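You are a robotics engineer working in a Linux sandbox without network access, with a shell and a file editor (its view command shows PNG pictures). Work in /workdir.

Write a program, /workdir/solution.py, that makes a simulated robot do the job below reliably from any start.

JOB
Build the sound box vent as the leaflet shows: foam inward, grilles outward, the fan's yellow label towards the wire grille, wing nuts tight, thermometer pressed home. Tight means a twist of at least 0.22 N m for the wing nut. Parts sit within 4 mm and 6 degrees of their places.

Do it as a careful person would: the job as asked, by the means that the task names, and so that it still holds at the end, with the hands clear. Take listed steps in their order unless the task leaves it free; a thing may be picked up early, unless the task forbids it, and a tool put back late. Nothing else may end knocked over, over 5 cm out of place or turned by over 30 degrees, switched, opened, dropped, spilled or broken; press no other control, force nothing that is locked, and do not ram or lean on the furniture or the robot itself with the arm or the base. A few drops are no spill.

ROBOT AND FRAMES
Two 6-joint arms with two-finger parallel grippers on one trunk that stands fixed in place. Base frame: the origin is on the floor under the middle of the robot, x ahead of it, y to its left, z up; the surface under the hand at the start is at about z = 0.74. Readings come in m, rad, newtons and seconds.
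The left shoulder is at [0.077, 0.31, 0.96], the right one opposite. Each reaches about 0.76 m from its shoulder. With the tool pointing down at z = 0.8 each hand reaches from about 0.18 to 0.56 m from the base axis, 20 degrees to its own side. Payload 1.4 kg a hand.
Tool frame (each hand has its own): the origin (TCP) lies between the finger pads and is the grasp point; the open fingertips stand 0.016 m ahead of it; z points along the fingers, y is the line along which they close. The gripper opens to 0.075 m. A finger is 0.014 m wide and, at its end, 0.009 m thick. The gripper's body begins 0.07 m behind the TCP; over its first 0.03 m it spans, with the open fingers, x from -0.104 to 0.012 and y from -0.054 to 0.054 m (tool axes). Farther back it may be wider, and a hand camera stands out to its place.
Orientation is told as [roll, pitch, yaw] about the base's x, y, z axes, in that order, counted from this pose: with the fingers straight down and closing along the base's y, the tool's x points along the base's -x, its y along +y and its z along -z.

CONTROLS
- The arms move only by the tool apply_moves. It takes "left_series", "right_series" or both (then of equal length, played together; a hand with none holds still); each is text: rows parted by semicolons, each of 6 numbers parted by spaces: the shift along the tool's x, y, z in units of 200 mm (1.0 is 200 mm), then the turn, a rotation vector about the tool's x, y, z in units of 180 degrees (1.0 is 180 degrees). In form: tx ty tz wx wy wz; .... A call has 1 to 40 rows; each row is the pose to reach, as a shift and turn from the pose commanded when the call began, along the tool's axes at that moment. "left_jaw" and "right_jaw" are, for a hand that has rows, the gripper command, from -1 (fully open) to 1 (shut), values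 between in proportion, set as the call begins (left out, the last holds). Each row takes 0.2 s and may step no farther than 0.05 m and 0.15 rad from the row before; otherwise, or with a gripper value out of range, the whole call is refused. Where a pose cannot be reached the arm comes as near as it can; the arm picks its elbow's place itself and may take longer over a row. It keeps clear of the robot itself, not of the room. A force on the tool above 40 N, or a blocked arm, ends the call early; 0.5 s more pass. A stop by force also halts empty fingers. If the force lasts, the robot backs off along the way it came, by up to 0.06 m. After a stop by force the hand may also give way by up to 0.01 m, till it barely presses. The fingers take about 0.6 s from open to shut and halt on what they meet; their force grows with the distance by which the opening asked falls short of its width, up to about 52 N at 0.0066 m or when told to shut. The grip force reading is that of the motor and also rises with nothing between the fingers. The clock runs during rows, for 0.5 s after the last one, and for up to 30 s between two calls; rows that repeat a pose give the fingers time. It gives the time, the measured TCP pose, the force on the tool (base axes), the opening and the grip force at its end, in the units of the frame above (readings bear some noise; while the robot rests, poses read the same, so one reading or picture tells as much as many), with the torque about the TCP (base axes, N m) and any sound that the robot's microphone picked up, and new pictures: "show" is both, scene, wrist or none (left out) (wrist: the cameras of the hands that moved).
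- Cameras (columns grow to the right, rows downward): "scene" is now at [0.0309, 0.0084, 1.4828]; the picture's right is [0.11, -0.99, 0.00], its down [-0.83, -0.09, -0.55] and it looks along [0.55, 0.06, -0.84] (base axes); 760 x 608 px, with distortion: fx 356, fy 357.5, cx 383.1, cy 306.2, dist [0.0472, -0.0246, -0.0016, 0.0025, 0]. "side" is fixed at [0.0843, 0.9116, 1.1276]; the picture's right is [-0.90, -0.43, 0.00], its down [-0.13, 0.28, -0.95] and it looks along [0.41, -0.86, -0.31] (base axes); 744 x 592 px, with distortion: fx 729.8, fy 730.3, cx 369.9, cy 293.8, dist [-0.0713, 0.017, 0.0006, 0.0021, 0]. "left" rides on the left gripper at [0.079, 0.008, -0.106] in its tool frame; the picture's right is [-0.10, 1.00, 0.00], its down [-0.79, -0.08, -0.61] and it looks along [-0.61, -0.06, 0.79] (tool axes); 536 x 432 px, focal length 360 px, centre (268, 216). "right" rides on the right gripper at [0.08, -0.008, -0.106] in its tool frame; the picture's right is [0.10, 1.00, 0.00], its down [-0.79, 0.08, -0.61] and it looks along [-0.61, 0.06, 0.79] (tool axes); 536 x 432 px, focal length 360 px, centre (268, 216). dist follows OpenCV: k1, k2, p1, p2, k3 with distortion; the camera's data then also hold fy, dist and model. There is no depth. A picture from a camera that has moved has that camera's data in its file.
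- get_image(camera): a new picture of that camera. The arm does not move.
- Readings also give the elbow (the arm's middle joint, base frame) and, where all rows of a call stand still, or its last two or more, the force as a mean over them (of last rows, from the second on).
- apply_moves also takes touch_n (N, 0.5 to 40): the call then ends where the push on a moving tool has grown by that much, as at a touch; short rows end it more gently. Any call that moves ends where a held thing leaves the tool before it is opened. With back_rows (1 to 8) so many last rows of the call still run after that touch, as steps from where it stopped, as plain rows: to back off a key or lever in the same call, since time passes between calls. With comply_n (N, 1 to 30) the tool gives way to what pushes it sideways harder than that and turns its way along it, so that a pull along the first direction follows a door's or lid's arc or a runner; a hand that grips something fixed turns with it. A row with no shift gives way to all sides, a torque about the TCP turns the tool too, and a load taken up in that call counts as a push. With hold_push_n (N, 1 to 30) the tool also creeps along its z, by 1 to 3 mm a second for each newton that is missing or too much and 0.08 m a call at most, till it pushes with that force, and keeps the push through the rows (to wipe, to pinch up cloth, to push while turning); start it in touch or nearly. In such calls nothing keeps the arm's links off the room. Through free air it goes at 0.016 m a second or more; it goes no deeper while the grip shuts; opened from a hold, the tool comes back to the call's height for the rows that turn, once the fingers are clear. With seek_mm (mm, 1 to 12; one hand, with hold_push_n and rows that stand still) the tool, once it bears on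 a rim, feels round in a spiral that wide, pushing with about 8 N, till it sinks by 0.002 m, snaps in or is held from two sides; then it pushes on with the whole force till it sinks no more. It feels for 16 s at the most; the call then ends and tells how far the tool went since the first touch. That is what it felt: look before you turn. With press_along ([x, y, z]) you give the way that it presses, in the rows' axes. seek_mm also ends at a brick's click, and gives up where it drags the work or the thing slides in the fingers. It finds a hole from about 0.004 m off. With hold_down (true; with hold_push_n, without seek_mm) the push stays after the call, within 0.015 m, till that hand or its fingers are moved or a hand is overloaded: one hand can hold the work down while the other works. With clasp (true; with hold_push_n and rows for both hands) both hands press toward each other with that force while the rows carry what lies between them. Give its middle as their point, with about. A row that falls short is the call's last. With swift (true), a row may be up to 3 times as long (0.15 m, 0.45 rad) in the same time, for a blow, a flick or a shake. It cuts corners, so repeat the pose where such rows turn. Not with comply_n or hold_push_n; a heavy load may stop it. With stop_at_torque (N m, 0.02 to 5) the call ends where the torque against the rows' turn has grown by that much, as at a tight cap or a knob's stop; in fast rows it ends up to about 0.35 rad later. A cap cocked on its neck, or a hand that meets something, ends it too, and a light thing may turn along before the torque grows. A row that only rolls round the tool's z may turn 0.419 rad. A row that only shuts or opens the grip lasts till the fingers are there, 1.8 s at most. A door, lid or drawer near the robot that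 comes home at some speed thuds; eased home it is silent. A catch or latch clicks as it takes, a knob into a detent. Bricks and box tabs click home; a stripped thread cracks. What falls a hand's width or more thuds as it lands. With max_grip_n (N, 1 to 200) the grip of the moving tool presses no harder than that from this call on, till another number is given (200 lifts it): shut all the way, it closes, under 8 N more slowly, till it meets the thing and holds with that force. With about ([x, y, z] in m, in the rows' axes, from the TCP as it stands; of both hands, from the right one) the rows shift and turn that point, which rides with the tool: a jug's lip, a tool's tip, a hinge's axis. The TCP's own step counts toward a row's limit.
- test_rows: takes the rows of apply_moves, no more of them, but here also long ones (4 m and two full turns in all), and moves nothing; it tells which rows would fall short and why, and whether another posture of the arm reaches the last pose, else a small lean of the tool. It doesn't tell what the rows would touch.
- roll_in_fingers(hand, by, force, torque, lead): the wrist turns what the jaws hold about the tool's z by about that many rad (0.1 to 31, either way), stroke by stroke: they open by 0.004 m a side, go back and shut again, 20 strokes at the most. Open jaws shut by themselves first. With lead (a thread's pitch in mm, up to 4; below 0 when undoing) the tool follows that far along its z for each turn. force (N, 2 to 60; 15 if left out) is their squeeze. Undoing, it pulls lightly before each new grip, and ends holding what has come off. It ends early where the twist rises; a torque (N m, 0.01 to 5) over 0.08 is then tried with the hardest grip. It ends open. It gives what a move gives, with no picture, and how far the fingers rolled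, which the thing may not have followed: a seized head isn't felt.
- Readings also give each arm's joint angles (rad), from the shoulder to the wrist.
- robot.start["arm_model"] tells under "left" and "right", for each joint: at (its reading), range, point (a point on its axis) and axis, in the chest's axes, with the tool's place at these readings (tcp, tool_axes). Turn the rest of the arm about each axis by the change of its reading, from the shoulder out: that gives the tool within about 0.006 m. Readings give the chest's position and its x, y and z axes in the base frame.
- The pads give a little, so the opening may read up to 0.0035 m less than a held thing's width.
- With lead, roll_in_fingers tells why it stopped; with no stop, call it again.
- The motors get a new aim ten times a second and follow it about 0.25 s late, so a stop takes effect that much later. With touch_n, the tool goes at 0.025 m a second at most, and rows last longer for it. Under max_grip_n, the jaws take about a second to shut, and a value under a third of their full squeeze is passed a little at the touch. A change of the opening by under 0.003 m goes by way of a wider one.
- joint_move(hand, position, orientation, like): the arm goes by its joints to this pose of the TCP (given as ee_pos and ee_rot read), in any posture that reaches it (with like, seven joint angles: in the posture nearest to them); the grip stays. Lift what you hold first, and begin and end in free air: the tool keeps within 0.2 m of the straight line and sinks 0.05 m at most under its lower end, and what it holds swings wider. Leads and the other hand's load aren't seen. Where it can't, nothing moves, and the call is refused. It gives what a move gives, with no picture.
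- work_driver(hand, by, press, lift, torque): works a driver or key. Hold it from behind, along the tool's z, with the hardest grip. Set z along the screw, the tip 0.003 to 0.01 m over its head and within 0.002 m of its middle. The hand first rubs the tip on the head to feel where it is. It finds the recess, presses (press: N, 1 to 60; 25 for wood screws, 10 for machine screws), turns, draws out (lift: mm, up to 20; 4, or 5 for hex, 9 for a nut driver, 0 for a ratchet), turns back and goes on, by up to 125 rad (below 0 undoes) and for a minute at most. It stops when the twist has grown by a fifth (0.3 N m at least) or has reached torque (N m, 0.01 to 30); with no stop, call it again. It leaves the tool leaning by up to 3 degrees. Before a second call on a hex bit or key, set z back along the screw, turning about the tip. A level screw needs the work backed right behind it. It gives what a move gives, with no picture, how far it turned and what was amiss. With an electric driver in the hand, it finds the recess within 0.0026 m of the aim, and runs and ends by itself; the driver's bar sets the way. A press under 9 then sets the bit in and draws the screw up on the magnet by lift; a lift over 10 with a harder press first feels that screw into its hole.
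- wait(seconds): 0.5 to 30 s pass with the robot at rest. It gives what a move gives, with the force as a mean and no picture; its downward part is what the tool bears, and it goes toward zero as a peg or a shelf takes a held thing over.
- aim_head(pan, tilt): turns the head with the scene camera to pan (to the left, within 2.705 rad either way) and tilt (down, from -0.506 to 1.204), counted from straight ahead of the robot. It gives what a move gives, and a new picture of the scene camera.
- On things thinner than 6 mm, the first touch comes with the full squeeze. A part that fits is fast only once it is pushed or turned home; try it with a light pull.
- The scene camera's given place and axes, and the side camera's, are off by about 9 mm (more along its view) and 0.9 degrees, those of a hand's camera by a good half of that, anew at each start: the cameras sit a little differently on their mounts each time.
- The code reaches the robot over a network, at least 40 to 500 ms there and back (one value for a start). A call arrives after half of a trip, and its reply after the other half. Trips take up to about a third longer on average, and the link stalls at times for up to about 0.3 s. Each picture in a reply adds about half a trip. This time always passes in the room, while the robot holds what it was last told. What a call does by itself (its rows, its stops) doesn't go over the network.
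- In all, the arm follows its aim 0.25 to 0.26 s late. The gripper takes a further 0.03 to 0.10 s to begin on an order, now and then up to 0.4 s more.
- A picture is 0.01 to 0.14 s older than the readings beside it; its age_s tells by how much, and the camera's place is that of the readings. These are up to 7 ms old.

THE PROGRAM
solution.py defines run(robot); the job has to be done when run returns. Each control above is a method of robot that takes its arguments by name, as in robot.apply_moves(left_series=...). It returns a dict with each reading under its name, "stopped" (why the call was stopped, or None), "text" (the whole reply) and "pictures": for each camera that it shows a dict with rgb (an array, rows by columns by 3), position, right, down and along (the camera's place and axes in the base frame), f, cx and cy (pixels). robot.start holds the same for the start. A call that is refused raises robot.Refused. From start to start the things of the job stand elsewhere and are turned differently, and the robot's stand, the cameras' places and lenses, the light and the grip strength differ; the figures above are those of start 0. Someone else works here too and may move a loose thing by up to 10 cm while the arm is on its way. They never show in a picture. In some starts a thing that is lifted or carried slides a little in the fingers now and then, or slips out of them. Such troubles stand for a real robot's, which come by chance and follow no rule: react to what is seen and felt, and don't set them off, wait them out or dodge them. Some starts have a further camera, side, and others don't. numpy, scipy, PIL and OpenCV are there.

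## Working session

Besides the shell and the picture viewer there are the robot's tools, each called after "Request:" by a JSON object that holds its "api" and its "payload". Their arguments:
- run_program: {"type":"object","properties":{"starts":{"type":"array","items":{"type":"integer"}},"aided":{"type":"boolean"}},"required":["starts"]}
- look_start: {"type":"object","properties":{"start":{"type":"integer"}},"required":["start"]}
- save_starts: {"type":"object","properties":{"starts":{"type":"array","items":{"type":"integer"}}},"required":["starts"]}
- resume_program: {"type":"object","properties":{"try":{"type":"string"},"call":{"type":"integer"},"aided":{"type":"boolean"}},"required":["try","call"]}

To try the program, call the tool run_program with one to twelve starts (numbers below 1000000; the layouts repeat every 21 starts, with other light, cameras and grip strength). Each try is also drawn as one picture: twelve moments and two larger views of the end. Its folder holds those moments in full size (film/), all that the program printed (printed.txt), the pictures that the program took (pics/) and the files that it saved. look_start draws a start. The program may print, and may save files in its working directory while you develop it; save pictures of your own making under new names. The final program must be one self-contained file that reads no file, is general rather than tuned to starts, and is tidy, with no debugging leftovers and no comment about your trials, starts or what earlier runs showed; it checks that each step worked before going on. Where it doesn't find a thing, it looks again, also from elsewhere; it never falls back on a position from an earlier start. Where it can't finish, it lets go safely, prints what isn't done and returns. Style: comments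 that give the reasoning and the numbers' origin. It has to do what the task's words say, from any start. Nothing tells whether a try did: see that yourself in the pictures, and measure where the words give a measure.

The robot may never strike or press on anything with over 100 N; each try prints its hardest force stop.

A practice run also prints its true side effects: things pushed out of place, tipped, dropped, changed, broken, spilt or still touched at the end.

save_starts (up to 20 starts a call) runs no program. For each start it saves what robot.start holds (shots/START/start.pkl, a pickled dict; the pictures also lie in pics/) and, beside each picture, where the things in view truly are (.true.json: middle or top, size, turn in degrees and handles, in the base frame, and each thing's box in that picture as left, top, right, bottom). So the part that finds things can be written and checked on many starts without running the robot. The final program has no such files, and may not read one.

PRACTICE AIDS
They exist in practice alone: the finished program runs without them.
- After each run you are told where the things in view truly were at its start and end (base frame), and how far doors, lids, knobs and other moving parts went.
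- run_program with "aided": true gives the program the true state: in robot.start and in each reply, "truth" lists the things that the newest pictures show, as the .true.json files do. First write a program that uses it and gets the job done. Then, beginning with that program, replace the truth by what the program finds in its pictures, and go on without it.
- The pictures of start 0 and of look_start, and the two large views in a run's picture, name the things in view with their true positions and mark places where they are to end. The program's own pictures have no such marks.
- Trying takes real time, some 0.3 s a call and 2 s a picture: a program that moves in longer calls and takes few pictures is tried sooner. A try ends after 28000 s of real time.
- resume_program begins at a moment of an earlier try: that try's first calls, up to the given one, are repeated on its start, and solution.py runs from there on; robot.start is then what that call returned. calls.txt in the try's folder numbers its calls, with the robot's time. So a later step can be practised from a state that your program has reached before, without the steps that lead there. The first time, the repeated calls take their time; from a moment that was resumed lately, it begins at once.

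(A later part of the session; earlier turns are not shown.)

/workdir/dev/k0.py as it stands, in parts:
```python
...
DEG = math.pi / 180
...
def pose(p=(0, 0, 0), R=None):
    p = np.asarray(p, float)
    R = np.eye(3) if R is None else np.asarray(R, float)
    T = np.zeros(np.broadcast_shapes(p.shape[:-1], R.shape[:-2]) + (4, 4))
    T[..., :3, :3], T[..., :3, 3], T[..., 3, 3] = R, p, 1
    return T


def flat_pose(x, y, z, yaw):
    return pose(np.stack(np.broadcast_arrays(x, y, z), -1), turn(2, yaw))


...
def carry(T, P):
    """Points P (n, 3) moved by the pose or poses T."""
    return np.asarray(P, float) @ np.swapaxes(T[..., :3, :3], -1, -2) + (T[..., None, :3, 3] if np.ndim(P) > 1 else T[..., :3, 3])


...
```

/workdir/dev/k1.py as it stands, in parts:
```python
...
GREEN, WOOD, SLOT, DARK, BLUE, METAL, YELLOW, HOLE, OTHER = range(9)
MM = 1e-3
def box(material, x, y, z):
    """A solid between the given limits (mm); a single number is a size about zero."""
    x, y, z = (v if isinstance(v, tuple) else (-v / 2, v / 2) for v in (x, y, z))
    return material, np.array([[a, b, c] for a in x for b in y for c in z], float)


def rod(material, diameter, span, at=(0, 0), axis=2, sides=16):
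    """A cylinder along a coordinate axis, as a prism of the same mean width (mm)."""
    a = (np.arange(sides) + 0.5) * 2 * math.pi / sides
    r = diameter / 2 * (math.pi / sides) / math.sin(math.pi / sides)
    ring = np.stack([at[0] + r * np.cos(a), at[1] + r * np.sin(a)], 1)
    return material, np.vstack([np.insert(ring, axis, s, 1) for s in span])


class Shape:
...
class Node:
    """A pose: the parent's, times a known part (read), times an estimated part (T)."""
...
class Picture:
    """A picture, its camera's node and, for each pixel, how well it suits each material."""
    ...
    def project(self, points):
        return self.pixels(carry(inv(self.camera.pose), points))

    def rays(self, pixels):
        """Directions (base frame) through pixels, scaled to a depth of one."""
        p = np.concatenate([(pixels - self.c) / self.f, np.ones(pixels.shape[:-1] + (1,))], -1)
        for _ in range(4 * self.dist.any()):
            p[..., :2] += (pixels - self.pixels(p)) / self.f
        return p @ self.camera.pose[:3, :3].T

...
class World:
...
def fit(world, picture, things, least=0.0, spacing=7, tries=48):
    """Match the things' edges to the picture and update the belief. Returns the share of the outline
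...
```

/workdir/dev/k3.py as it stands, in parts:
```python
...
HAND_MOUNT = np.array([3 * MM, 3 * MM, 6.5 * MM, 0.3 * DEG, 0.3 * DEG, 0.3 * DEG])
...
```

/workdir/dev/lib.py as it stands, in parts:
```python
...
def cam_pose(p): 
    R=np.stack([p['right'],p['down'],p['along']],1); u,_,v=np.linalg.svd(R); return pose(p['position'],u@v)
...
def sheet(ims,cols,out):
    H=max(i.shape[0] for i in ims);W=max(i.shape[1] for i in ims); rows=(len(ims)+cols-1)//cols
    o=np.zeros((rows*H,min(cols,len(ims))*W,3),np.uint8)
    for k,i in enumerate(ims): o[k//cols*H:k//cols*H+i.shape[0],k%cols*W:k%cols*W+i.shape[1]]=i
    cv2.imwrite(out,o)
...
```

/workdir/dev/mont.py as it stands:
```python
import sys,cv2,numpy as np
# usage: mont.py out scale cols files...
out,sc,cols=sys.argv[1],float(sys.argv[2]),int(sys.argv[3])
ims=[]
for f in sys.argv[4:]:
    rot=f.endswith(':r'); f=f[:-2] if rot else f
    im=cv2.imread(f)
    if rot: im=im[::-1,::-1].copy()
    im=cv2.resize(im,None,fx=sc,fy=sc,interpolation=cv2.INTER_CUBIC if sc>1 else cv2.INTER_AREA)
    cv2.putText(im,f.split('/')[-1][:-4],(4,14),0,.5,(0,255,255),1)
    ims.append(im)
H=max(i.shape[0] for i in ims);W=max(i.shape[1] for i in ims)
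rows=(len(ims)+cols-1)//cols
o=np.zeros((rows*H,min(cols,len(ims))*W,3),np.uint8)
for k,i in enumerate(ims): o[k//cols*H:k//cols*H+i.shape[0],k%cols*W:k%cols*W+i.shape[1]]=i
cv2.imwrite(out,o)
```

Request:
{"api": "run_program", "payload": {"starts": [42,43,44,45,46,47,48,49,50,51,52], "aided": true}}

```text
start 42: the program ran to its end; ended at 24 s after 15 calls; force stops 0; side effects: none; picture: runs/008_start42/film.png
truly, at the start (base frame, m): vent floor middle [0.369, -0.012, 0.807], turned -93.0 degrees; side wall middle [0.454, 0.385, 0.797], turned 1.0 degrees; side wall middle [0.455, 0.33, 0.797], turned 1.0 degrees; foam baffle middle [0.35, 0.269, 0.797], turned 1.0 degrees; foam baffle middle [0.703, 0.308, 0.788], turned 3.0 degrees; foam baffle middle [0.416, 0.515, 0.788], turned -68.0 degrees; louvre panel middle [0.338, 0.21, 0.797], turned 1.0 degrees; wire grille panel middle [0.574, 0.212, 0.797], turned 1.0 degrees; blue dust filter middle [0.456, 0.213, 0.797], turned 1.0 degrees; cooling fan middle [0.611, -0.365, 0.818], turned 33.0 degrees; vent lid middle [0.605, -0.003, 0.755], turned 92.0 degrees; rubber buffer middle [0.444, -0.245, 0.782], turned -86.0 degrees; rubber buffer middle [0.447, -0.3, 0.782], turned -86.0 degrees; rubber buffer middle [0.451, -0.355, 0.782], turned -86.0 degrees; rubber buffer middle [0.454, -0.41, 0.782], turned -86.0 degrees; wing nut middle [0.504, -0.241, 0.787], turned 4.0 degrees
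truly, at the end (base frame, m): vent floor middle [0.369, -0.012, 0.807], turned -93.0 degrees; side wall middle [0.454, 0.385, 0.797], turned 1.0 degrees; side wall middle [0.455, 0.33, 0.797], turned 1.0 degrees; foam baffle middle [0.35, 0.269, 0.797], turned 1.0 degrees; foam baffle middle [0.703, 0.308, 0.788], turned 3.0 degrees; foam baffle middle [0.416, 0.515, 0.788], turned -68.0 degrees; louvre panel middle [0.338, 0.21, 0.797], turned 1.0 degrees; wire grille panel middle [0.574, 0.212, 0.797], turned 1.0 degrees; blue dust filter middle [0.456, 0.213, 0.797], turned 1.0 degrees; cooling fan middle [0.611, -0.365, 0.818], turned 33.0 degrees; vent lid middle [0.605, -0.003, 0.755], turned 92.0 degrees; rubber buffer middle [0.444, -0.245, 0.782], turned -86.0 degrees; rubber buffer middle [0.447, -0.3, 0.782], turned -86.0 degrees; rubber buffer middle [0.451, -0.355, 0.782], turned -86.0 degrees; rubber buffer middle [0.454, -0.41, 0.782], turned -86.0 degrees; wing nut middle [0.504, -0.241, 0.787], turned 4.0 degrees

start 43: the program ran to its end; ended at 22 s after 13 calls; force stops 0; side effects: none; picture: runs/008_start43/film.png
truly, at the start (base frame, m): vent floor middle [0.434, 0.05, 0.807], turned -88.0 degrees; side wall middle [0.566, 0.445, 0.797], turned -7.0 degrees; side wall middle [0.559, 0.391, 0.797], turned -7.0 degrees; foam baffle middle [0.448, 0.343, 0.797], turned -7.0 degrees; foam baffle middle [0.552, 0.331, 0.797], turned -7.0 degrees; foam baffle middle [0.595, 0.533, 0.788], turned 147.0 degrees; louvre panel middle [0.428, 0.287, 0.797], turned -7.0 degrees; wire grille panel middle [0.663, 0.259, 0.797], turned -7.0 degrees; blue dust filter middle [0.546, 0.274, 0.797], turned -7.0 degrees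; cooling fan middle [0.58, -0.193, 0.818], turned 165.0 degrees; vent lid middle [0.64, 0.05, 0.755], turned -90.0 degrees; rubber buffer middle [0.417, -0.174, 0.782], turned -88.0 degrees; rubber buffer middle [0.419, -0.229, 0.782], turned -88.0 degrees; rubber buffer middle [0.421, -0.284, 0.782], turned -88.0 degrees; rubber buffer middle [0.423, -0.339, 0.782], turned -88.0 degrees; wing nut middle [0.477, -0.172, 0.787], turned 2.0 degrees
truly, at the end (base frame, m): vent floor middle [0.434, 0.05, 0.807], turned -88.0 degrees; side wall middle [0.566, 0.445, 0.797], turned -7.0 degrees; side wall middle [0.559, 0.391, 0.797], turned -7.0 degrees; foam baffle middle [0.448, 0.343, 0.797], turned -7.0 degrees; foam baffle middle [0.552, 0.331, 0.797], turned -7.0 degrees; foam baffle middle [0.595, 0.533, 0.788], turned 147.0 degrees; louvre panel middle [0.428, 0.287, 0.797], turned -7.0 degrees; wire grille panel middle [0.663, 0.259, 0.797], turned -7.0 degrees; blue dust filter middle [0.546, 0.274, 0.797], turned -7.0 degrees; cooling fan middle [0.58, -0.193, 0.818], turned 165.0 degrees; vent lid middle [0.64, 0.05, 0.755], turned -90.0 degrees; rubber buffer middle [0.417, -0.174, 0.782], turned -88.0 degrees; rubber buffer middle [0.419, -0.229, 0.782], turned -88.0 degrees; rubber buffer middle [0.421, -0.284, 0.782], turned -88.0 degrees; rubber buffer middle [0.423, -0.339, 0.782], turned -88.0 degrees; wing nut middle [0.477, -0.172, 0.787], turned 2.0 degrees

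start 44: the program ran to its end; ended at 28 s after 15 calls; force stops 0; side effects: none; picture: runs/008_start44/film.png
truly, at the start (base frame, m): vent floor middle [0.385, -0.1, 0.807], turned -90.0 degrees; side wall middle [0.46, 0.297, 0.797], turned 0.0 degrees; side wall middle [0.46, 0.242, 0.797], turned 0.0 degrees; foam baffle middle [0.518, 0.386, 0.788], turned -151.0 degrees; foam baffle middle [0.653, 0.12, 0.788], turned 93.0 degrees; foam baffle middle [0.322, 0.086, 0.788], turned 1.0 degrees; louvre panel middle [0.342, 0.123, 0.797], turned 0.0 degrees; wire grille panel middle [0.578, 0.123, 0.797], turned 0.0 degrees; blue dust filter middle [0.46, 0.125, 0.797], turned 0.0 degrees; cooling fan middle [0.509, -0.355, 0.818], turned 28.0 degrees; vent lid middle [0.585, -0.098, 0.755], turned -93.0 degrees; rubber buffer middle [0.378, -0.313, 0.782], turned -93.0 degrees; rubber buffer middle [0.376, -0.368, 0.782], turned -93.0 degrees; rubber buffer middle [0.373, -0.423, 0.782], turned -93.0 degrees; rubber buffer middle [0.37, -0.478, 0.782], turned -93.0 degrees; wing nut middle [0.438, -0.316, 0.787], turned -3.0 degrees
truly, at the end (base frame, m): vent floor middle [0.385, -0.1, 0.807], turned -90.0 degrees; side wall middle [0.46, 0.297, 0.797], turned 0.0 degrees; side wall middle [0.46, 0.242, 0.797], turned 0.0 degrees; foam baffle middle [0.518, 0.386, 0.788], turned -151.0 degrees; foam baffle middle [0.653, 0.12, 0.788], turned 93.0 degrees; foam baffle middle [0.322, 0.086, 0.788], turned 1.0 degrees; louvre panel middle [0.342, 0.123, 0.797], turned 0.0 degrees; wire grille panel middle [0.578, 0.123, 0.797], turned 0.0 degrees; blue dust filter middle [0.46, 0.125, 0.797], turned 0.0 degrees; cooling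 fan middle [0.509, -0.355, 0.818], turned 28.0 degrees; vent lid middle [0.585, -0.098, 0.755], turned -93.0 degrees; rubber buffer middle [0.378, -0.313, 0.782], turned -93.0 degrees; rubber buffer middle [0.376, -0.368, 0.782], turned -93.0 degrees; rubber buffer middle [0.373, -0.423, 0.782], turned -93.0 degrees; rubber buffer middle [0.37, -0.478, 0.782], turned -93.0 degrees; wing nut middle [0.438, -0.316, 0.787], turned -3.0 degrees

start 45: the program ran to its end; ended at 26 s after 15 calls; force stops 0; side effects: none; picture: runs/008_start45/film.png
truly, at the start (base frame, m): vent floor middle [0.385, 0.1, 0.807], turned -90.0 degrees; side wall middle [0.479, 0.474, 0.797], turned 0.0 degrees; side wall middle [0.479, 0.419, 0.797], turned 0.0 degrees; foam baffle middle [0.374, 0.359, 0.797], turned 0.0 degrees; foam baffle middle [0.479, 0.359, 0.797], turned 0.0 degrees; foam baffle middle [0.371, 0.603, 0.788], turned 18.0 degrees; louvre panel middle [0.361, 0.301, 0.797], turned 0.0 degrees; wire grille panel middle [0.597, 0.3, 0.797], turned 0.0 degrees; blue dust filter middle [0.479, 0.302, 0.797], turned 0.0 degrees; cooling fan middle [0.439, -0.204, 0.818], turned -77.0 degrees; vent lid middle [0.59, 0.1, 0.755], turned -90.0 degrees; rubber buffer middle [0.321, -0.121, 0.782], turned -90.0 degrees; rubber buffer middle [0.321, -0.176, 0.782], turned -90.0 degrees; rubber buffer middle [0.32, -0.231, 0.782], turned -90.0 degrees; rubber buffer middle [0.32, -0.286, 0.782], turned -90.0 degrees; wing nut middle [0.381, -0.121, 0.787], turned 0.0 degrees
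truly, at the end (base frame, m): vent floor middle [0.385, 0.1, 0.807], turned -90.0 degrees; side wall middle [0.479, 0.474, 0.797], turned 0.0 degrees; side wall middle [0.479, 0.419, 0.797], turned 0.0 degrees; foam baffle middle [0.374, 0.359, 0.797], turned 0.0 degrees; foam baffle middle [0.479, 0.359, 0.797], turned 0.0 degrees; foam baffle middle [0.371, 0.603, 0.788], turned 18.0 degrees; louvre panel middle [0.361, 0.301, 0.797], turned 0.0 degrees; wire grille panel middle [0.597, 0.3, 0.797], turned 0.0 degrees; blue dust filter middle [0.479, 0.302, 0.797], turned 0.0 degrees; cooling fan middle [0.439, -0.204, 0.818], turned -77.0 degrees; vent lid middle [0.59, 0.1, 0.755], turned -90.0 degrees; rubber buffer middle [0.321, -0.121, 0.782], turned -90.0 degrees; rubber buffer middle [0.321, -0.176, 0.782], turned -90.0 degrees; rubber buffer middle [0.32, -0.231, 0.782], turned -90.0 degrees; rubber buffer middle [0.32, -0.286, 0.782], turned -90.0 degrees; wing nut middle [0.381, -0.121, 0.787], turned 0.0 degrees

start 46: the program ran to its end; ended at 24 s after 13 calls; force stops 0; side effects: none; picture: runs/008_start46/film.png
truly, at the start (base frame, m): vent floor middle [0.471, 0.109, 0.807], turned -86.0 degrees; side wall middle [0.57, 0.496, 0.797], turned 1.0 degrees; side wall middle [0.572, 0.441, 0.797], turned 1.0 degrees; foam baffle middle [0.468, 0.379, 0.797], turned 1.0 degrees; foam baffle middle [0.572, 0.603, 0.788], turned 20.0 degrees; foam baffle middle [0.678, 0.383, 0.797], turned 1.0 degrees; louvre panel middle [0.456, 0.32, 0.797], turned 1.0 degrees; wire grille panel middle [0.692, 0.325, 0.797], turned 1.0 degrees; blue dust filter middle [0.574, 0.324, 0.797], turned 1.0 degrees; cooling fan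 middle [0.592, -0.201, 0.818], turned -151.0 degrees; vent lid middle [0.671, 0.107, 0.755], turned -89.0 degrees; rubber buffer middle [0.46, -0.113, 0.782], turned -96.0 degrees; rubber buffer middle [0.454, -0.168, 0.782], turned -96.0 degrees; rubber buffer middle [0.448, -0.222, 0.782], turned -96.0 degrees; rubber buffer middle [0.443, -0.277, 0.782], turned -96.0 degrees; wing nut middle [0.519, -0.119, 0.787], turned -6.0 degrees
truly, at the end (base frame, m): vent floor middle [0.471, 0.109, 0.807], turned -86.0 degrees; side wall middle [0.57, 0.496, 0.797], turned 1.0 degrees; side wall middle [0.572, 0.441, 0.797], turned 1.0 degrees; foam baffle middle [0.468, 0.379, 0.797], turned 1.0 degrees; foam baffle middle [0.572, 0.603, 0.788], turned 20.0 degrees; foam baffle middle [0.678, 0.383, 0.797], turned 1.0 degrees; louvre panel middle [0.456, 0.32, 0.797], turned 1.0 degrees; wire grille panel middle [0.692, 0.325, 0.797], turned 1.0 degrees; blue dust filter middle [0.574, 0.324, 0.797], turned 1.0 degrees; cooling fan middle [0.592, -0.201, 0.818], turned -151.0 degrees; vent lid middle [0.671, 0.107, 0.755], turned -89.0 degrees; rubber buffer middle [0.46, -0.113, 0.782], turned -96.0 degrees; rubber buffer middle [0.454, -0.168, 0.782], turned -96.0 degrees; rubber buffer middle [0.448, -0.222, 0.782], turned -96.0 degrees; rubber buffer middle [0.443, -0.277, 0.782], turned -96.0 degrees; wing nut middle [0.519, -0.119, 0.787], turned -6.0 degrees

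start 47: the program ran to its end; ended at 21 s after 13 calls; force stops 0; side effects: none; picture: runs/008_start47/film.png
truly, at the start (base frame, m): vent floor middle [0.433, -0.01, 0.807], turned -86.0 degrees; side wall middle [0.567, 0.387, 0.797], turned 1.0 degrees; side wall middle [0.568, 0.332, 0.797], turned 1.0 degrees; foam baffle middle [0.378, 0.477, 0.788], turned -40.0 degrees; foam baffle middle [0.568, 0.272, 0.797], turned 1.0 degrees; foam baffle middle [0.645, 0.472, 0.788], turned 84.0 degrees; louvre panel middle [0.451, 0.212, 0.797], turned 1.0 degrees; wire grille panel middle [0.687, 0.214, 0.797], turned 1.0 degrees; blue dust filter middle [0.569, 0.215, 0.797], turned 1.0 degrees; cooling fan middle [0.523, -0.412, 0.818], turned 86.0 degrees; vent lid middle [0.661, 0.007, 0.755], turned -87.0 degrees; rubber buffer middle [0.376, -0.272, 0.782], turned -91.0 degrees; rubber buffer middle [0.375, -0.327, 0.782], turned -91.0 degrees; rubber buffer middle [0.374, -0.382, 0.782], turned -91.0 degrees; rubber buffer middle [0.373, -0.437, 0.782], turned -91.0 degrees; wing nut middle [0.436, -0.273, 0.787], turned -1.0 degrees
truly, at the end (base frame, m): vent floor middle [0.433, -0.01, 0.807], turned -86.0 degrees; side wall middle [0.567, 0.387, 0.797], turned 1.0 degrees; side wall middle [0.568, 0.332, 0.797], turned 1.0 degrees; foam baffle middle [0.378, 0.477, 0.788], turned -40.0 degrees; foam baffle middle [0.568, 0.272, 0.797], turned 1.0 degrees; foam baffle middle [0.645, 0.472, 0.788], turned 84.0 degrees; louvre panel middle [0.451, 0.212, 0.797], turned 1.0 degrees; wire grille panel middle [0.687, 0.214, 0.797], turned 1.0 degrees; blue dust filter middle [0.569, 0.215, 0.797], turned 1.0 degrees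; cooling fan middle [0.523, -0.412, 0.818], turned 86.0 degrees; vent lid middle [0.661, 0.007, 0.755], turned -87.0 degrees; rubber buffer middle [0.376, -0.272, 0.782], turned -91.0 degrees; rubber buffer middle [0.375, -0.327, 0.782], turned -91.0 degrees; rubber buffer middle [0.374, -0.382, 0.782], turned -91.0 degrees; rubber buffer middle [0.373, -0.437, 0.782], turned -91.0 degrees; wing nut middle [0.436, -0.273, 0.787], turned -1.0 degrees

start 48: the program ran to its end; ended at 23 s after 13 calls; force stops 0; side effects: none; picture: runs/008_start48/film.png
truly, at the start (base frame, m): vent floor middle [0.461, 0.033, 0.807], turned -90.0 degrees; side wall middle [0.565, 0.436, 0.797], turned -1.0 degrees; side wall middle [0.563, 0.381, 0.797], turned -1.0 degrees; foam baffle middle [0.457, 0.323, 0.797], turned -1.0 degrees; foam baffle middle [0.433, 0.516, 0.788], turned -34.0 degrees; foam baffle middle [0.621, 0.557, 0.788], turned 16.0 degrees; louvre panel middle [0.442, 0.265, 0.797], turned -1.0 degrees; wire grille panel middle [0.678, 0.259, 0.797], turned -1.0 degrees; blue dust filter middle [0.56, 0.264, 0.797], turned -1.0 degrees; cooling fan middle [0.57, -0.203, 0.818], turned 113.0 degrees; vent lid middle [0.707, 0.044, 0.755], turned -94.0 degrees; rubber buffer middle [0.417, -0.189, 0.782], turned -90.0 degrees; rubber buffer middle [0.417, -0.244, 0.782], turned -90.0 degrees; rubber buffer middle [0.417, -0.299, 0.782], turned -90.0 degrees; rubber buffer middle [0.418, -0.354, 0.782], turned -90.0 degrees; wing nut middle [0.477, -0.189, 0.787], turned 0.0 degrees
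truly, at the end (base frame, m): vent floor middle [0.461, 0.033, 0.807], turned -90.0 degrees; side wall middle [0.565, 0.436, 0.797], turned -1.0 degrees; side wall middle [0.563, 0.381, 0.797], turned -1.0 degrees; foam baffle middle [0.457, 0.323, 0.797], turned -1.0 degrees; foam baffle middle [0.433, 0.516, 0.788], turned -34.0 degrees; foam baffle middle [0.621, 0.557, 0.788], turned 16.0 degrees; louvre panel middle [0.442, 0.265, 0.797], turned -1.0 degrees; wire grille panel middle [0.678, 0.259, 0.797], turned -1.0 degrees; blue dust filter middle [0.56, 0.264, 0.797], turned -1.0 degrees; cooling fan middle [0.57, -0.203, 0.818], turned 113.0 degrees; vent lid middle [0.707, 0.044, 0.755], turned -94.0 degrees; rubber buffer middle [0.417, -0.189, 0.782], turned -90.0 degrees; rubber buffer middle [0.417, -0.244, 0.782], turned -90.0 degrees; rubber buffer middle [0.417, -0.299, 0.782], turned -90.0 degrees; rubber buffer middle [0.418, -0.354, 0.782], turned -90.0 degrees; wing nut middle [0.477, -0.189, 0.787], turned 0.0 degrees

start 49: the program ran to its end; ended at 22 s after 13 calls; force stops 0; side effects: none; picture: runs/008_start49/film.png
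truly, at the start (base frame, m): vent floor middle [0.495, -0.028, 0.807], turned -90.0 degrees; side wall middle [0.56, 0.347, 0.797], turned 0.0 degrees; side wall middle [0.56, 0.292, 0.797], turned 0.0 degrees; foam baffle middle [0.656, 0.424, 0.788], turned 8.0 degrees; foam baffle middle [0.435, 0.438, 0.788], turned 168.0 degrees; foam baffle middle [0.79, 0.237, 0.788], turned 150.0 degrees; louvre panel middle [0.442, 0.174, 0.797], turned 0.0 degrees; wire grille panel middle [0.678, 0.174, 0.797], turned 0.0 degrees; blue dust filter middle [0.56, 0.175, 0.797], turned 0.0 degrees; cooling fan middle [0.568, -0.385, 0.818], turned 11.0 degrees; vent lid middle [0.698, -0.046, 0.755], turned -86.0 degrees; rubber buffer middle [0.433, -0.265, 0.782], turned -95.0 degrees; rubber buffer middle [0.428, -0.32, 0.782], turned -95.0 degrees; rubber buffer middle [0.424, -0.374, 0.782], turned -95.0 degrees; rubber buffer middle [0.419, -0.429, 0.782], turned -95.0 degrees; wing nut middle [0.493, -0.27, 0.787], turned -5.0 degrees
truly, at the end (base frame, m): vent floor middle [0.495, -0.028, 0.807], turned -90.0 degrees; side wall middle [0.56, 0.347, 0.797], turned 0.0 degrees; side wall middle [0.56, 0.292, 0.797], turned 0.0 degrees; foam baffle middle [0.656, 0.424, 0.788], turned 8.0 degrees; foam baffle middle [0.435, 0.438, 0.788], turned 168.0 degrees; foam baffle middle [0.79, 0.237, 0.788], turned 150.0 degrees; louvre panel middle [0.442, 0.174, 0.797], turned 0.0 degrees; wire grille panel middle [0.678, 0.174, 0.797], turned 0.0 degrees; blue dust filter middle [0.56, 0.175, 0.797], turned 0.0 degrees; cooling fan middle [0.568, -0.385, 0.818], turned 11.0 degrees; vent lid middle [0.698, -0.046, 0.755], turned -86.0 degrees; rubber buffer middle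 [0.433, -0.265, 0.782], turned -95.0 degrees; rubber buffer middle [0.428, -0.32, 0.782], turned -95.0 degrees; rubber buffer middle [0.424, -0.374, 0.782], turned -95.0 degrees; rubber buffer middle [0.419, -0.429, 0.782], turned -95.0 degrees; wing nut middle [0.493, -0.27, 0.787], turned -5.0 degrees

start 50: the program ran to its end; ended at 21 s after 13 calls; force stops 0; side effects: none; picture: runs/008_start50/film.png
truly, at the start (base frame, m): vent floor middle [0.484, -0.036, 0.807], turned -90.0 degrees; side wall middle [0.566, 0.34, 0.797], turned 1.0 degrees; side wall middle [0.567, 0.285, 0.797], turned 1.0 degrees; foam baffle middle [0.373, 0.241, 0.788], turned 115.0 degrees; foam baffle middle [0.568, 0.224, 0.797], turned 1.0 degrees; foam baffle middle [0.783, 0.193, 0.788], turned -102.0 degrees; louvre panel middle [0.451, 0.164, 0.797], turned 1.0 degrees; wire grille panel middle [0.687, 0.167, 0.797], turned 1.0 degrees; blue dust filter middle [0.569, 0.167, 0.797], turned 1.0 degrees; cooling fan middle [0.535, -0.297, 0.818], turned -91.0 degrees; vent lid middle [0.699, -0.058, 0.755], turned -96.0 degrees; rubber buffer middle [0.431, -0.278, 0.782], turned -95.0 degrees; rubber buffer middle [0.426, -0.333, 0.782], turned -95.0 degrees; rubber buffer middle [0.42, -0.387, 0.782], turned -95.0 degrees; rubber buffer middle [0.415, -0.442, 0.782], turned -95.0 degrees; wing nut middle [0.49, -0.284, 0.787], turned -5.0 degrees
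truly, at the end (base frame, m): vent floor middle [0.484, -0.036, 0.807], turned -90.0 degrees; side wall middle [0.566, 0.34, 0.797], turned 1.0 degrees; side wall middle [0.567, 0.285, 0.797], turned 1.0 degrees; foam baffle middle [0.373, 0.241, 0.788], turned 115.0 degrees; foam baffle middle [0.568, 0.224, 0.797], turned 1.0 degrees; foam baffle middle [0.783, 0.193, 0.788], turned -102.0 degrees; louvre panel middle [0.451, 0.164, 0.797], turned 1.0 degrees; wire grille panel middle [0.687, 0.167, 0.797], turned 1.0 degrees; blue dust filter middle [0.569, 0.167, 0.797], turned 1.0 degrees; cooling fan middle [0.535, -0.297, 0.818], turned -91.0 degrees; vent lid middle [0.699, -0.058, 0.755], turned -96.0 degrees; rubber buffer middle [0.431, -0.278, 0.782], turned -95.0 degrees; rubber buffer middle [0.426, -0.333, 0.782], turned -95.0 degrees; rubber buffer middle [0.42, -0.387, 0.782], turned -95.0 degrees; rubber buffer middle [0.415, -0.442, 0.782], turned -95.0 degrees; wing nut middle [0.49, -0.284, 0.787], turned -5.0 degrees

start 51: the program ran to its end; ended at 23 s after 15 calls; force stops 0; side effects: none; picture: runs/008_start51/film.png
truly, at the start (base frame, m): vent floor middle [0.377, -0.087, 0.807], turned -81.0 degrees; side wall middle [0.45, 0.382, 0.797], turned -1.0 degrees; side wall middle [0.45, 0.327, 0.797], turned -1.0 degrees; foam baffle middle [0.344, 0.268, 0.797], turned -1.0 degrees; foam baffle middle [0.675, 0.266, 0.75], turned 89.0 degrees; foam baffle middle [0.554, 0.266, 0.797], turned -1.0 degrees; louvre panel middle [0.33, 0.209, 0.797], turned -1.0 degrees; wire grille panel middle [0.566, 0.207, 0.797], turned -1.0 degrees; blue dust filter middle [0.448, 0.21, 0.797], turned -1.0 degrees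; cooling fan middle [0.47, -0.463, 0.818], turned -116.0 degrees; vent lid middle [0.59, -0.05, 0.755], turned -90.0 degrees; rubber buffer middle [0.321, -0.321, 0.782], turned -91.0 degrees; rubber buffer middle [0.32, -0.376, 0.782], turned -91.0 degrees; rubber buffer middle [0.318, -0.431, 0.782], turned -91.0 degrees; rubber buffer middle [0.317, -0.486, 0.782], turned -91.0 degrees; wing nut middle [0.381, -0.322, 0.787], turned -1.0 degrees
truly, at the end (base frame, m): vent floor middle [0.377, -0.087, 0.807], turned -81.0 degrees; side wall middle [0.45, 0.382, 0.797], turned -1.0 degrees; side wall middle [0.45, 0.327, 0.797], turned -1.0 degrees; foam baffle middle [0.344, 0.268, 0.797], turned -1.0 degrees; foam baffle middle [0.675, 0.266, 0.75], turned 89.0 degrees; foam baffle middle [0.554, 0.266, 0.797], turned -1.0 degrees; louvre panel middle [0.33, 0.209, 0.797], turned -1.0 degrees; wire grille panel middle [0.566, 0.207, 0.797], turned -1.0 degrees; blue dust filter middle [0.448, 0.21, 0.797], turned -1.0 degrees; cooling fan middle [0.47, -0.463, 0.818], turned -116.0 degrees; vent lid middle [0.59, -0.05, 0.755], turned -90.0 degrees; rubber buffer middle [0.321, -0.321, 0.782], turned -91.0 degrees; rubber buffer middle [0.32, -0.376, 0.782], turned -91.0 degrees; rubber buffer middle [0.318, -0.431, 0.782], turned -91.0 degrees; rubber buffer middle [0.317, -0.486, 0.782], turned -91.0 degrees; wing nut middle [0.381, -0.322, 0.787], turned -1.0 degrees

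start 52: the program ran to its end; ended at 23 s after 15 calls; force stops 0; side effects: none; picture: runs/008_start52/film.png
truly, at the start (base frame, m): vent floor middle [0.408, 0.112, 0.807], turned -92.0 degrees; side wall middle [0.51, 0.497, 0.797], turned 0.0 degrees; side wall middle [0.51, 0.442, 0.797], turned 0.0 degrees; foam baffle middle [0.405, 0.382, 0.797], turned 0.0 degrees; foam baffle middle [0.431, 0.572, 0.788], turned -13.0 degrees; foam baffle middle [0.781, 0.354, 0.788], turned 19.0 degrees; louvre panel middle [0.392, 0.324, 0.797], turned 0.0 degrees; wire grille panel middle [0.628, 0.324, 0.797], turned 0.0 degrees; blue dust filter middle [0.51, 0.325, 0.797], turned 0.0 degrees; cooling fan middle [0.547, -0.162, 0.818], turned 10.0 degrees; vent lid middle [0.66, 0.122, 0.755], turned -90.0 degrees; rubber buffer middle [0.396, -0.145, 0.782], turned -80.0 degrees; rubber buffer middle [0.406, -0.2, 0.782], turned -80.0 degrees; rubber buffer middle [0.416, -0.254, 0.782], turned -80.0 degrees; rubber buffer middle [0.426, -0.308, 0.782], turned -80.0 degrees; wing nut middle [0.455, -0.135, 0.787], turned 10.0 degrees
truly, at the end (base frame, m): vent floor middle [0.408, 0.112, 0.807], turned -92.0 degrees; side wall middle [0.51, 0.497, 0.797], turned 0.0 degrees; side wall middle [0.51, 0.442, 0.797], turned 0.0 degrees; foam baffle middle [0.405, 0.382, 0.797], turned 0.0 degrees; foam baffle middle [0.431, 0.572, 0.788], turned -13.0 degrees; foam baffle middle [0.781, 0.354, 0.788], turned 19.0 degrees; louvre panel middle [0.392, 0.324, 0.797], turned 0.0 degrees; wire grille panel middle [0.628, 0.324, 0.797], turned 0.0 degrees; blue dust filter middle [0.51, 0.325, 0.797], turned 0.0 degrees; cooling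 fan middle [0.547, -0.162, 0.818], turned 10.0 degrees; vent lid middle [0.66, 0.122, 0.755], turned -90.0 degrees; rubber buffer middle [0.396, -0.145, 0.782], turned -80.0 degrees; rubber buffer middle [0.406, -0.2, 0.782], turned -80.0 degrees; rubber buffer middle [0.416, -0.254, 0.782], turned -80.0 degrees; rubber buffer middle [0.426, -0.308, 0.782], turned -80.0 degrees; wing nut middle [0.455, -0.135, 0.787], turned 10.0 degrees
```

```bash
cd /workdir && cat runs/008_start4[2-6]/out.txt | grep -v skip | cut -c1-260; python dev/mont.py tmp/a.png 0.7 3 runs/008_start{44,46,49,50,51,52}/pics/003_scene.png; ls runs/008_start44/pics
```

```text
000_left.json
000_left.png
000_right.json
000_right.png
000_scene.json
000_scene.png
000_side.json
000_side.png
003_scene.json
003_scene.png
005_left.json
005_left.png
008_left.json
008_left.png
012_right.json
012_right.png
014_right.json
014_right.png
017_right.json
017_right.png
```

View /workdir/tmp/a.png

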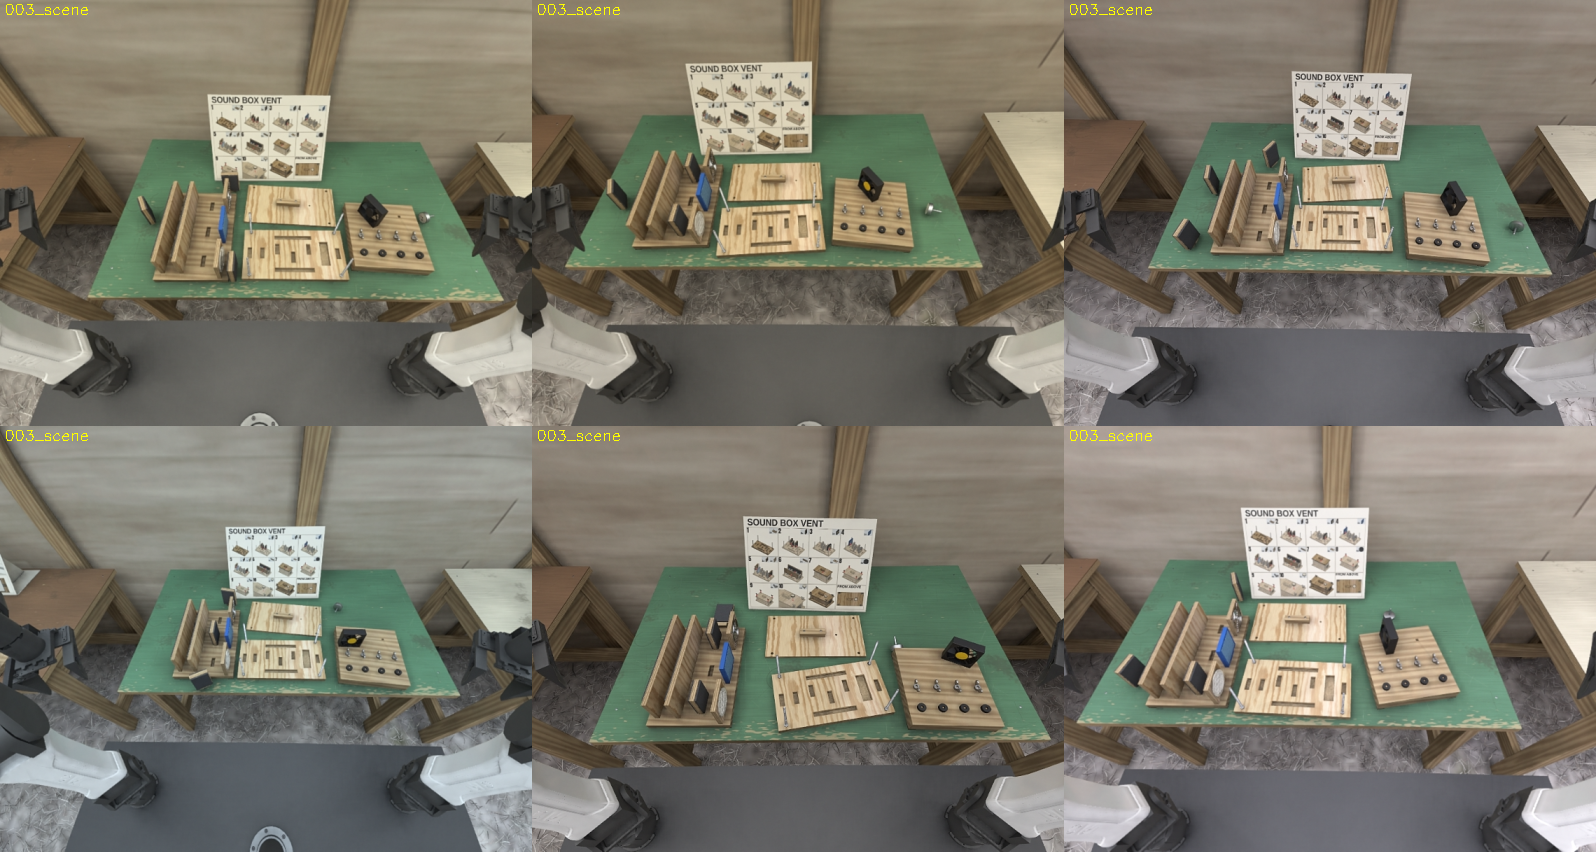

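```bash
cd /workdir && export OMP_NUM_THREADS=1 OPENBLAS_NUM_THREADS=1 && cat > tmp/c8.py <<'E'
exec(open('/workdir/dev/lib.py').read())
L=pickle.load(open('runs/008_start51/log.pkl','rb'))
p=[o for n,k,o in L if n=='aim_head'][0]['pictures']['scene']
w=World(); head=Node(w,'c',None,None,1.8*HAND_MOUNT); head.read=cam_pose(p); pic=Picture(p,head)
SL=[(-140,0,13.6,37.6),(-100,0,13.6,37.6),(-52,14,13.6,37.6),(-2,-14,13.6,37.6),(48,14,13.6,37.6),(98,0,27.3,82),(140,0,13.6,37.6),(0,56,121.3,13.8),(0,-56,121.3,13.8)]
FLOOR=Shape(box(WOOD,320,170,(-18,0)),*[box(SLOT,(x-a/2,x+a/2),(y-b/2,y+b/2),(-1,.02)) for x,y,a,b in SL],*[rod(METAL,6,(0,116),(x,y),sides=8) for x in(-138,138) for y in(-73,73)])
fl=Node(w,'floor',None,flat_pose(.377,-.087,.758,-81*DEG),None,FLOOR); print(fit(w,pic,[fl]))
def rect(T,xr,yr):
    X,Y=np.meshgrid(np.arange(*xr,.5),np.arange(*yr,.5)); P=carry(T,np.stack([X,Y,0*X],-1).reshape(-1,3)*MM)
    im=cv2.remap(p['rgb'][...,::-1].copy(),pic.project(P).reshape(X.shape+(2,)).astype(np.float32),None,cv2.INTER_CUBIC)
    for x in range(xr[0],xr[1],50):
        for y in range(yr[0],yr[1],50): cv2.drawMarker(im,((x-xr[0])*2,(y-yr[0])*2),(0,0,255) if x or y else (255,255,0),0,8)
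    return im
sheet([rect(flat_pose(.448,.21,.758,-DEG),(-200,250),(-100,250)),rect(flat_pose(.319,-.4035,.778,-DEG),(-100,250),(-150,200))],2,'tmp/a.png')
for u,v in((304,128),(495,132),(471,263),(308,262)):
    r=pic.rays(np.array([[u,v]],float))[0]; print(head.pose[:3,3],r, head.pose[:3,3]+r*(.74-head.pose[2,3])/r[2])
E
python tmp/c8.py
```

```text
0.8278777625593745
[0.032 0.002 1.489] [ 0.947  0.19  -0.55 ] [1.322 0.261 0.74 ]
[0.032 0.002 1.489] [ 0.934 -0.287 -0.557] [ 1.287 -0.384  0.74 ]
[0.032 0.002 1.489] [ 0.671 -0.227 -0.748] [ 0.705 -0.226  0.74 ]
[0.032 0.002 1.489] [ 0.677  0.184 -0.745] [0.713 0.187 0.74 ]
```

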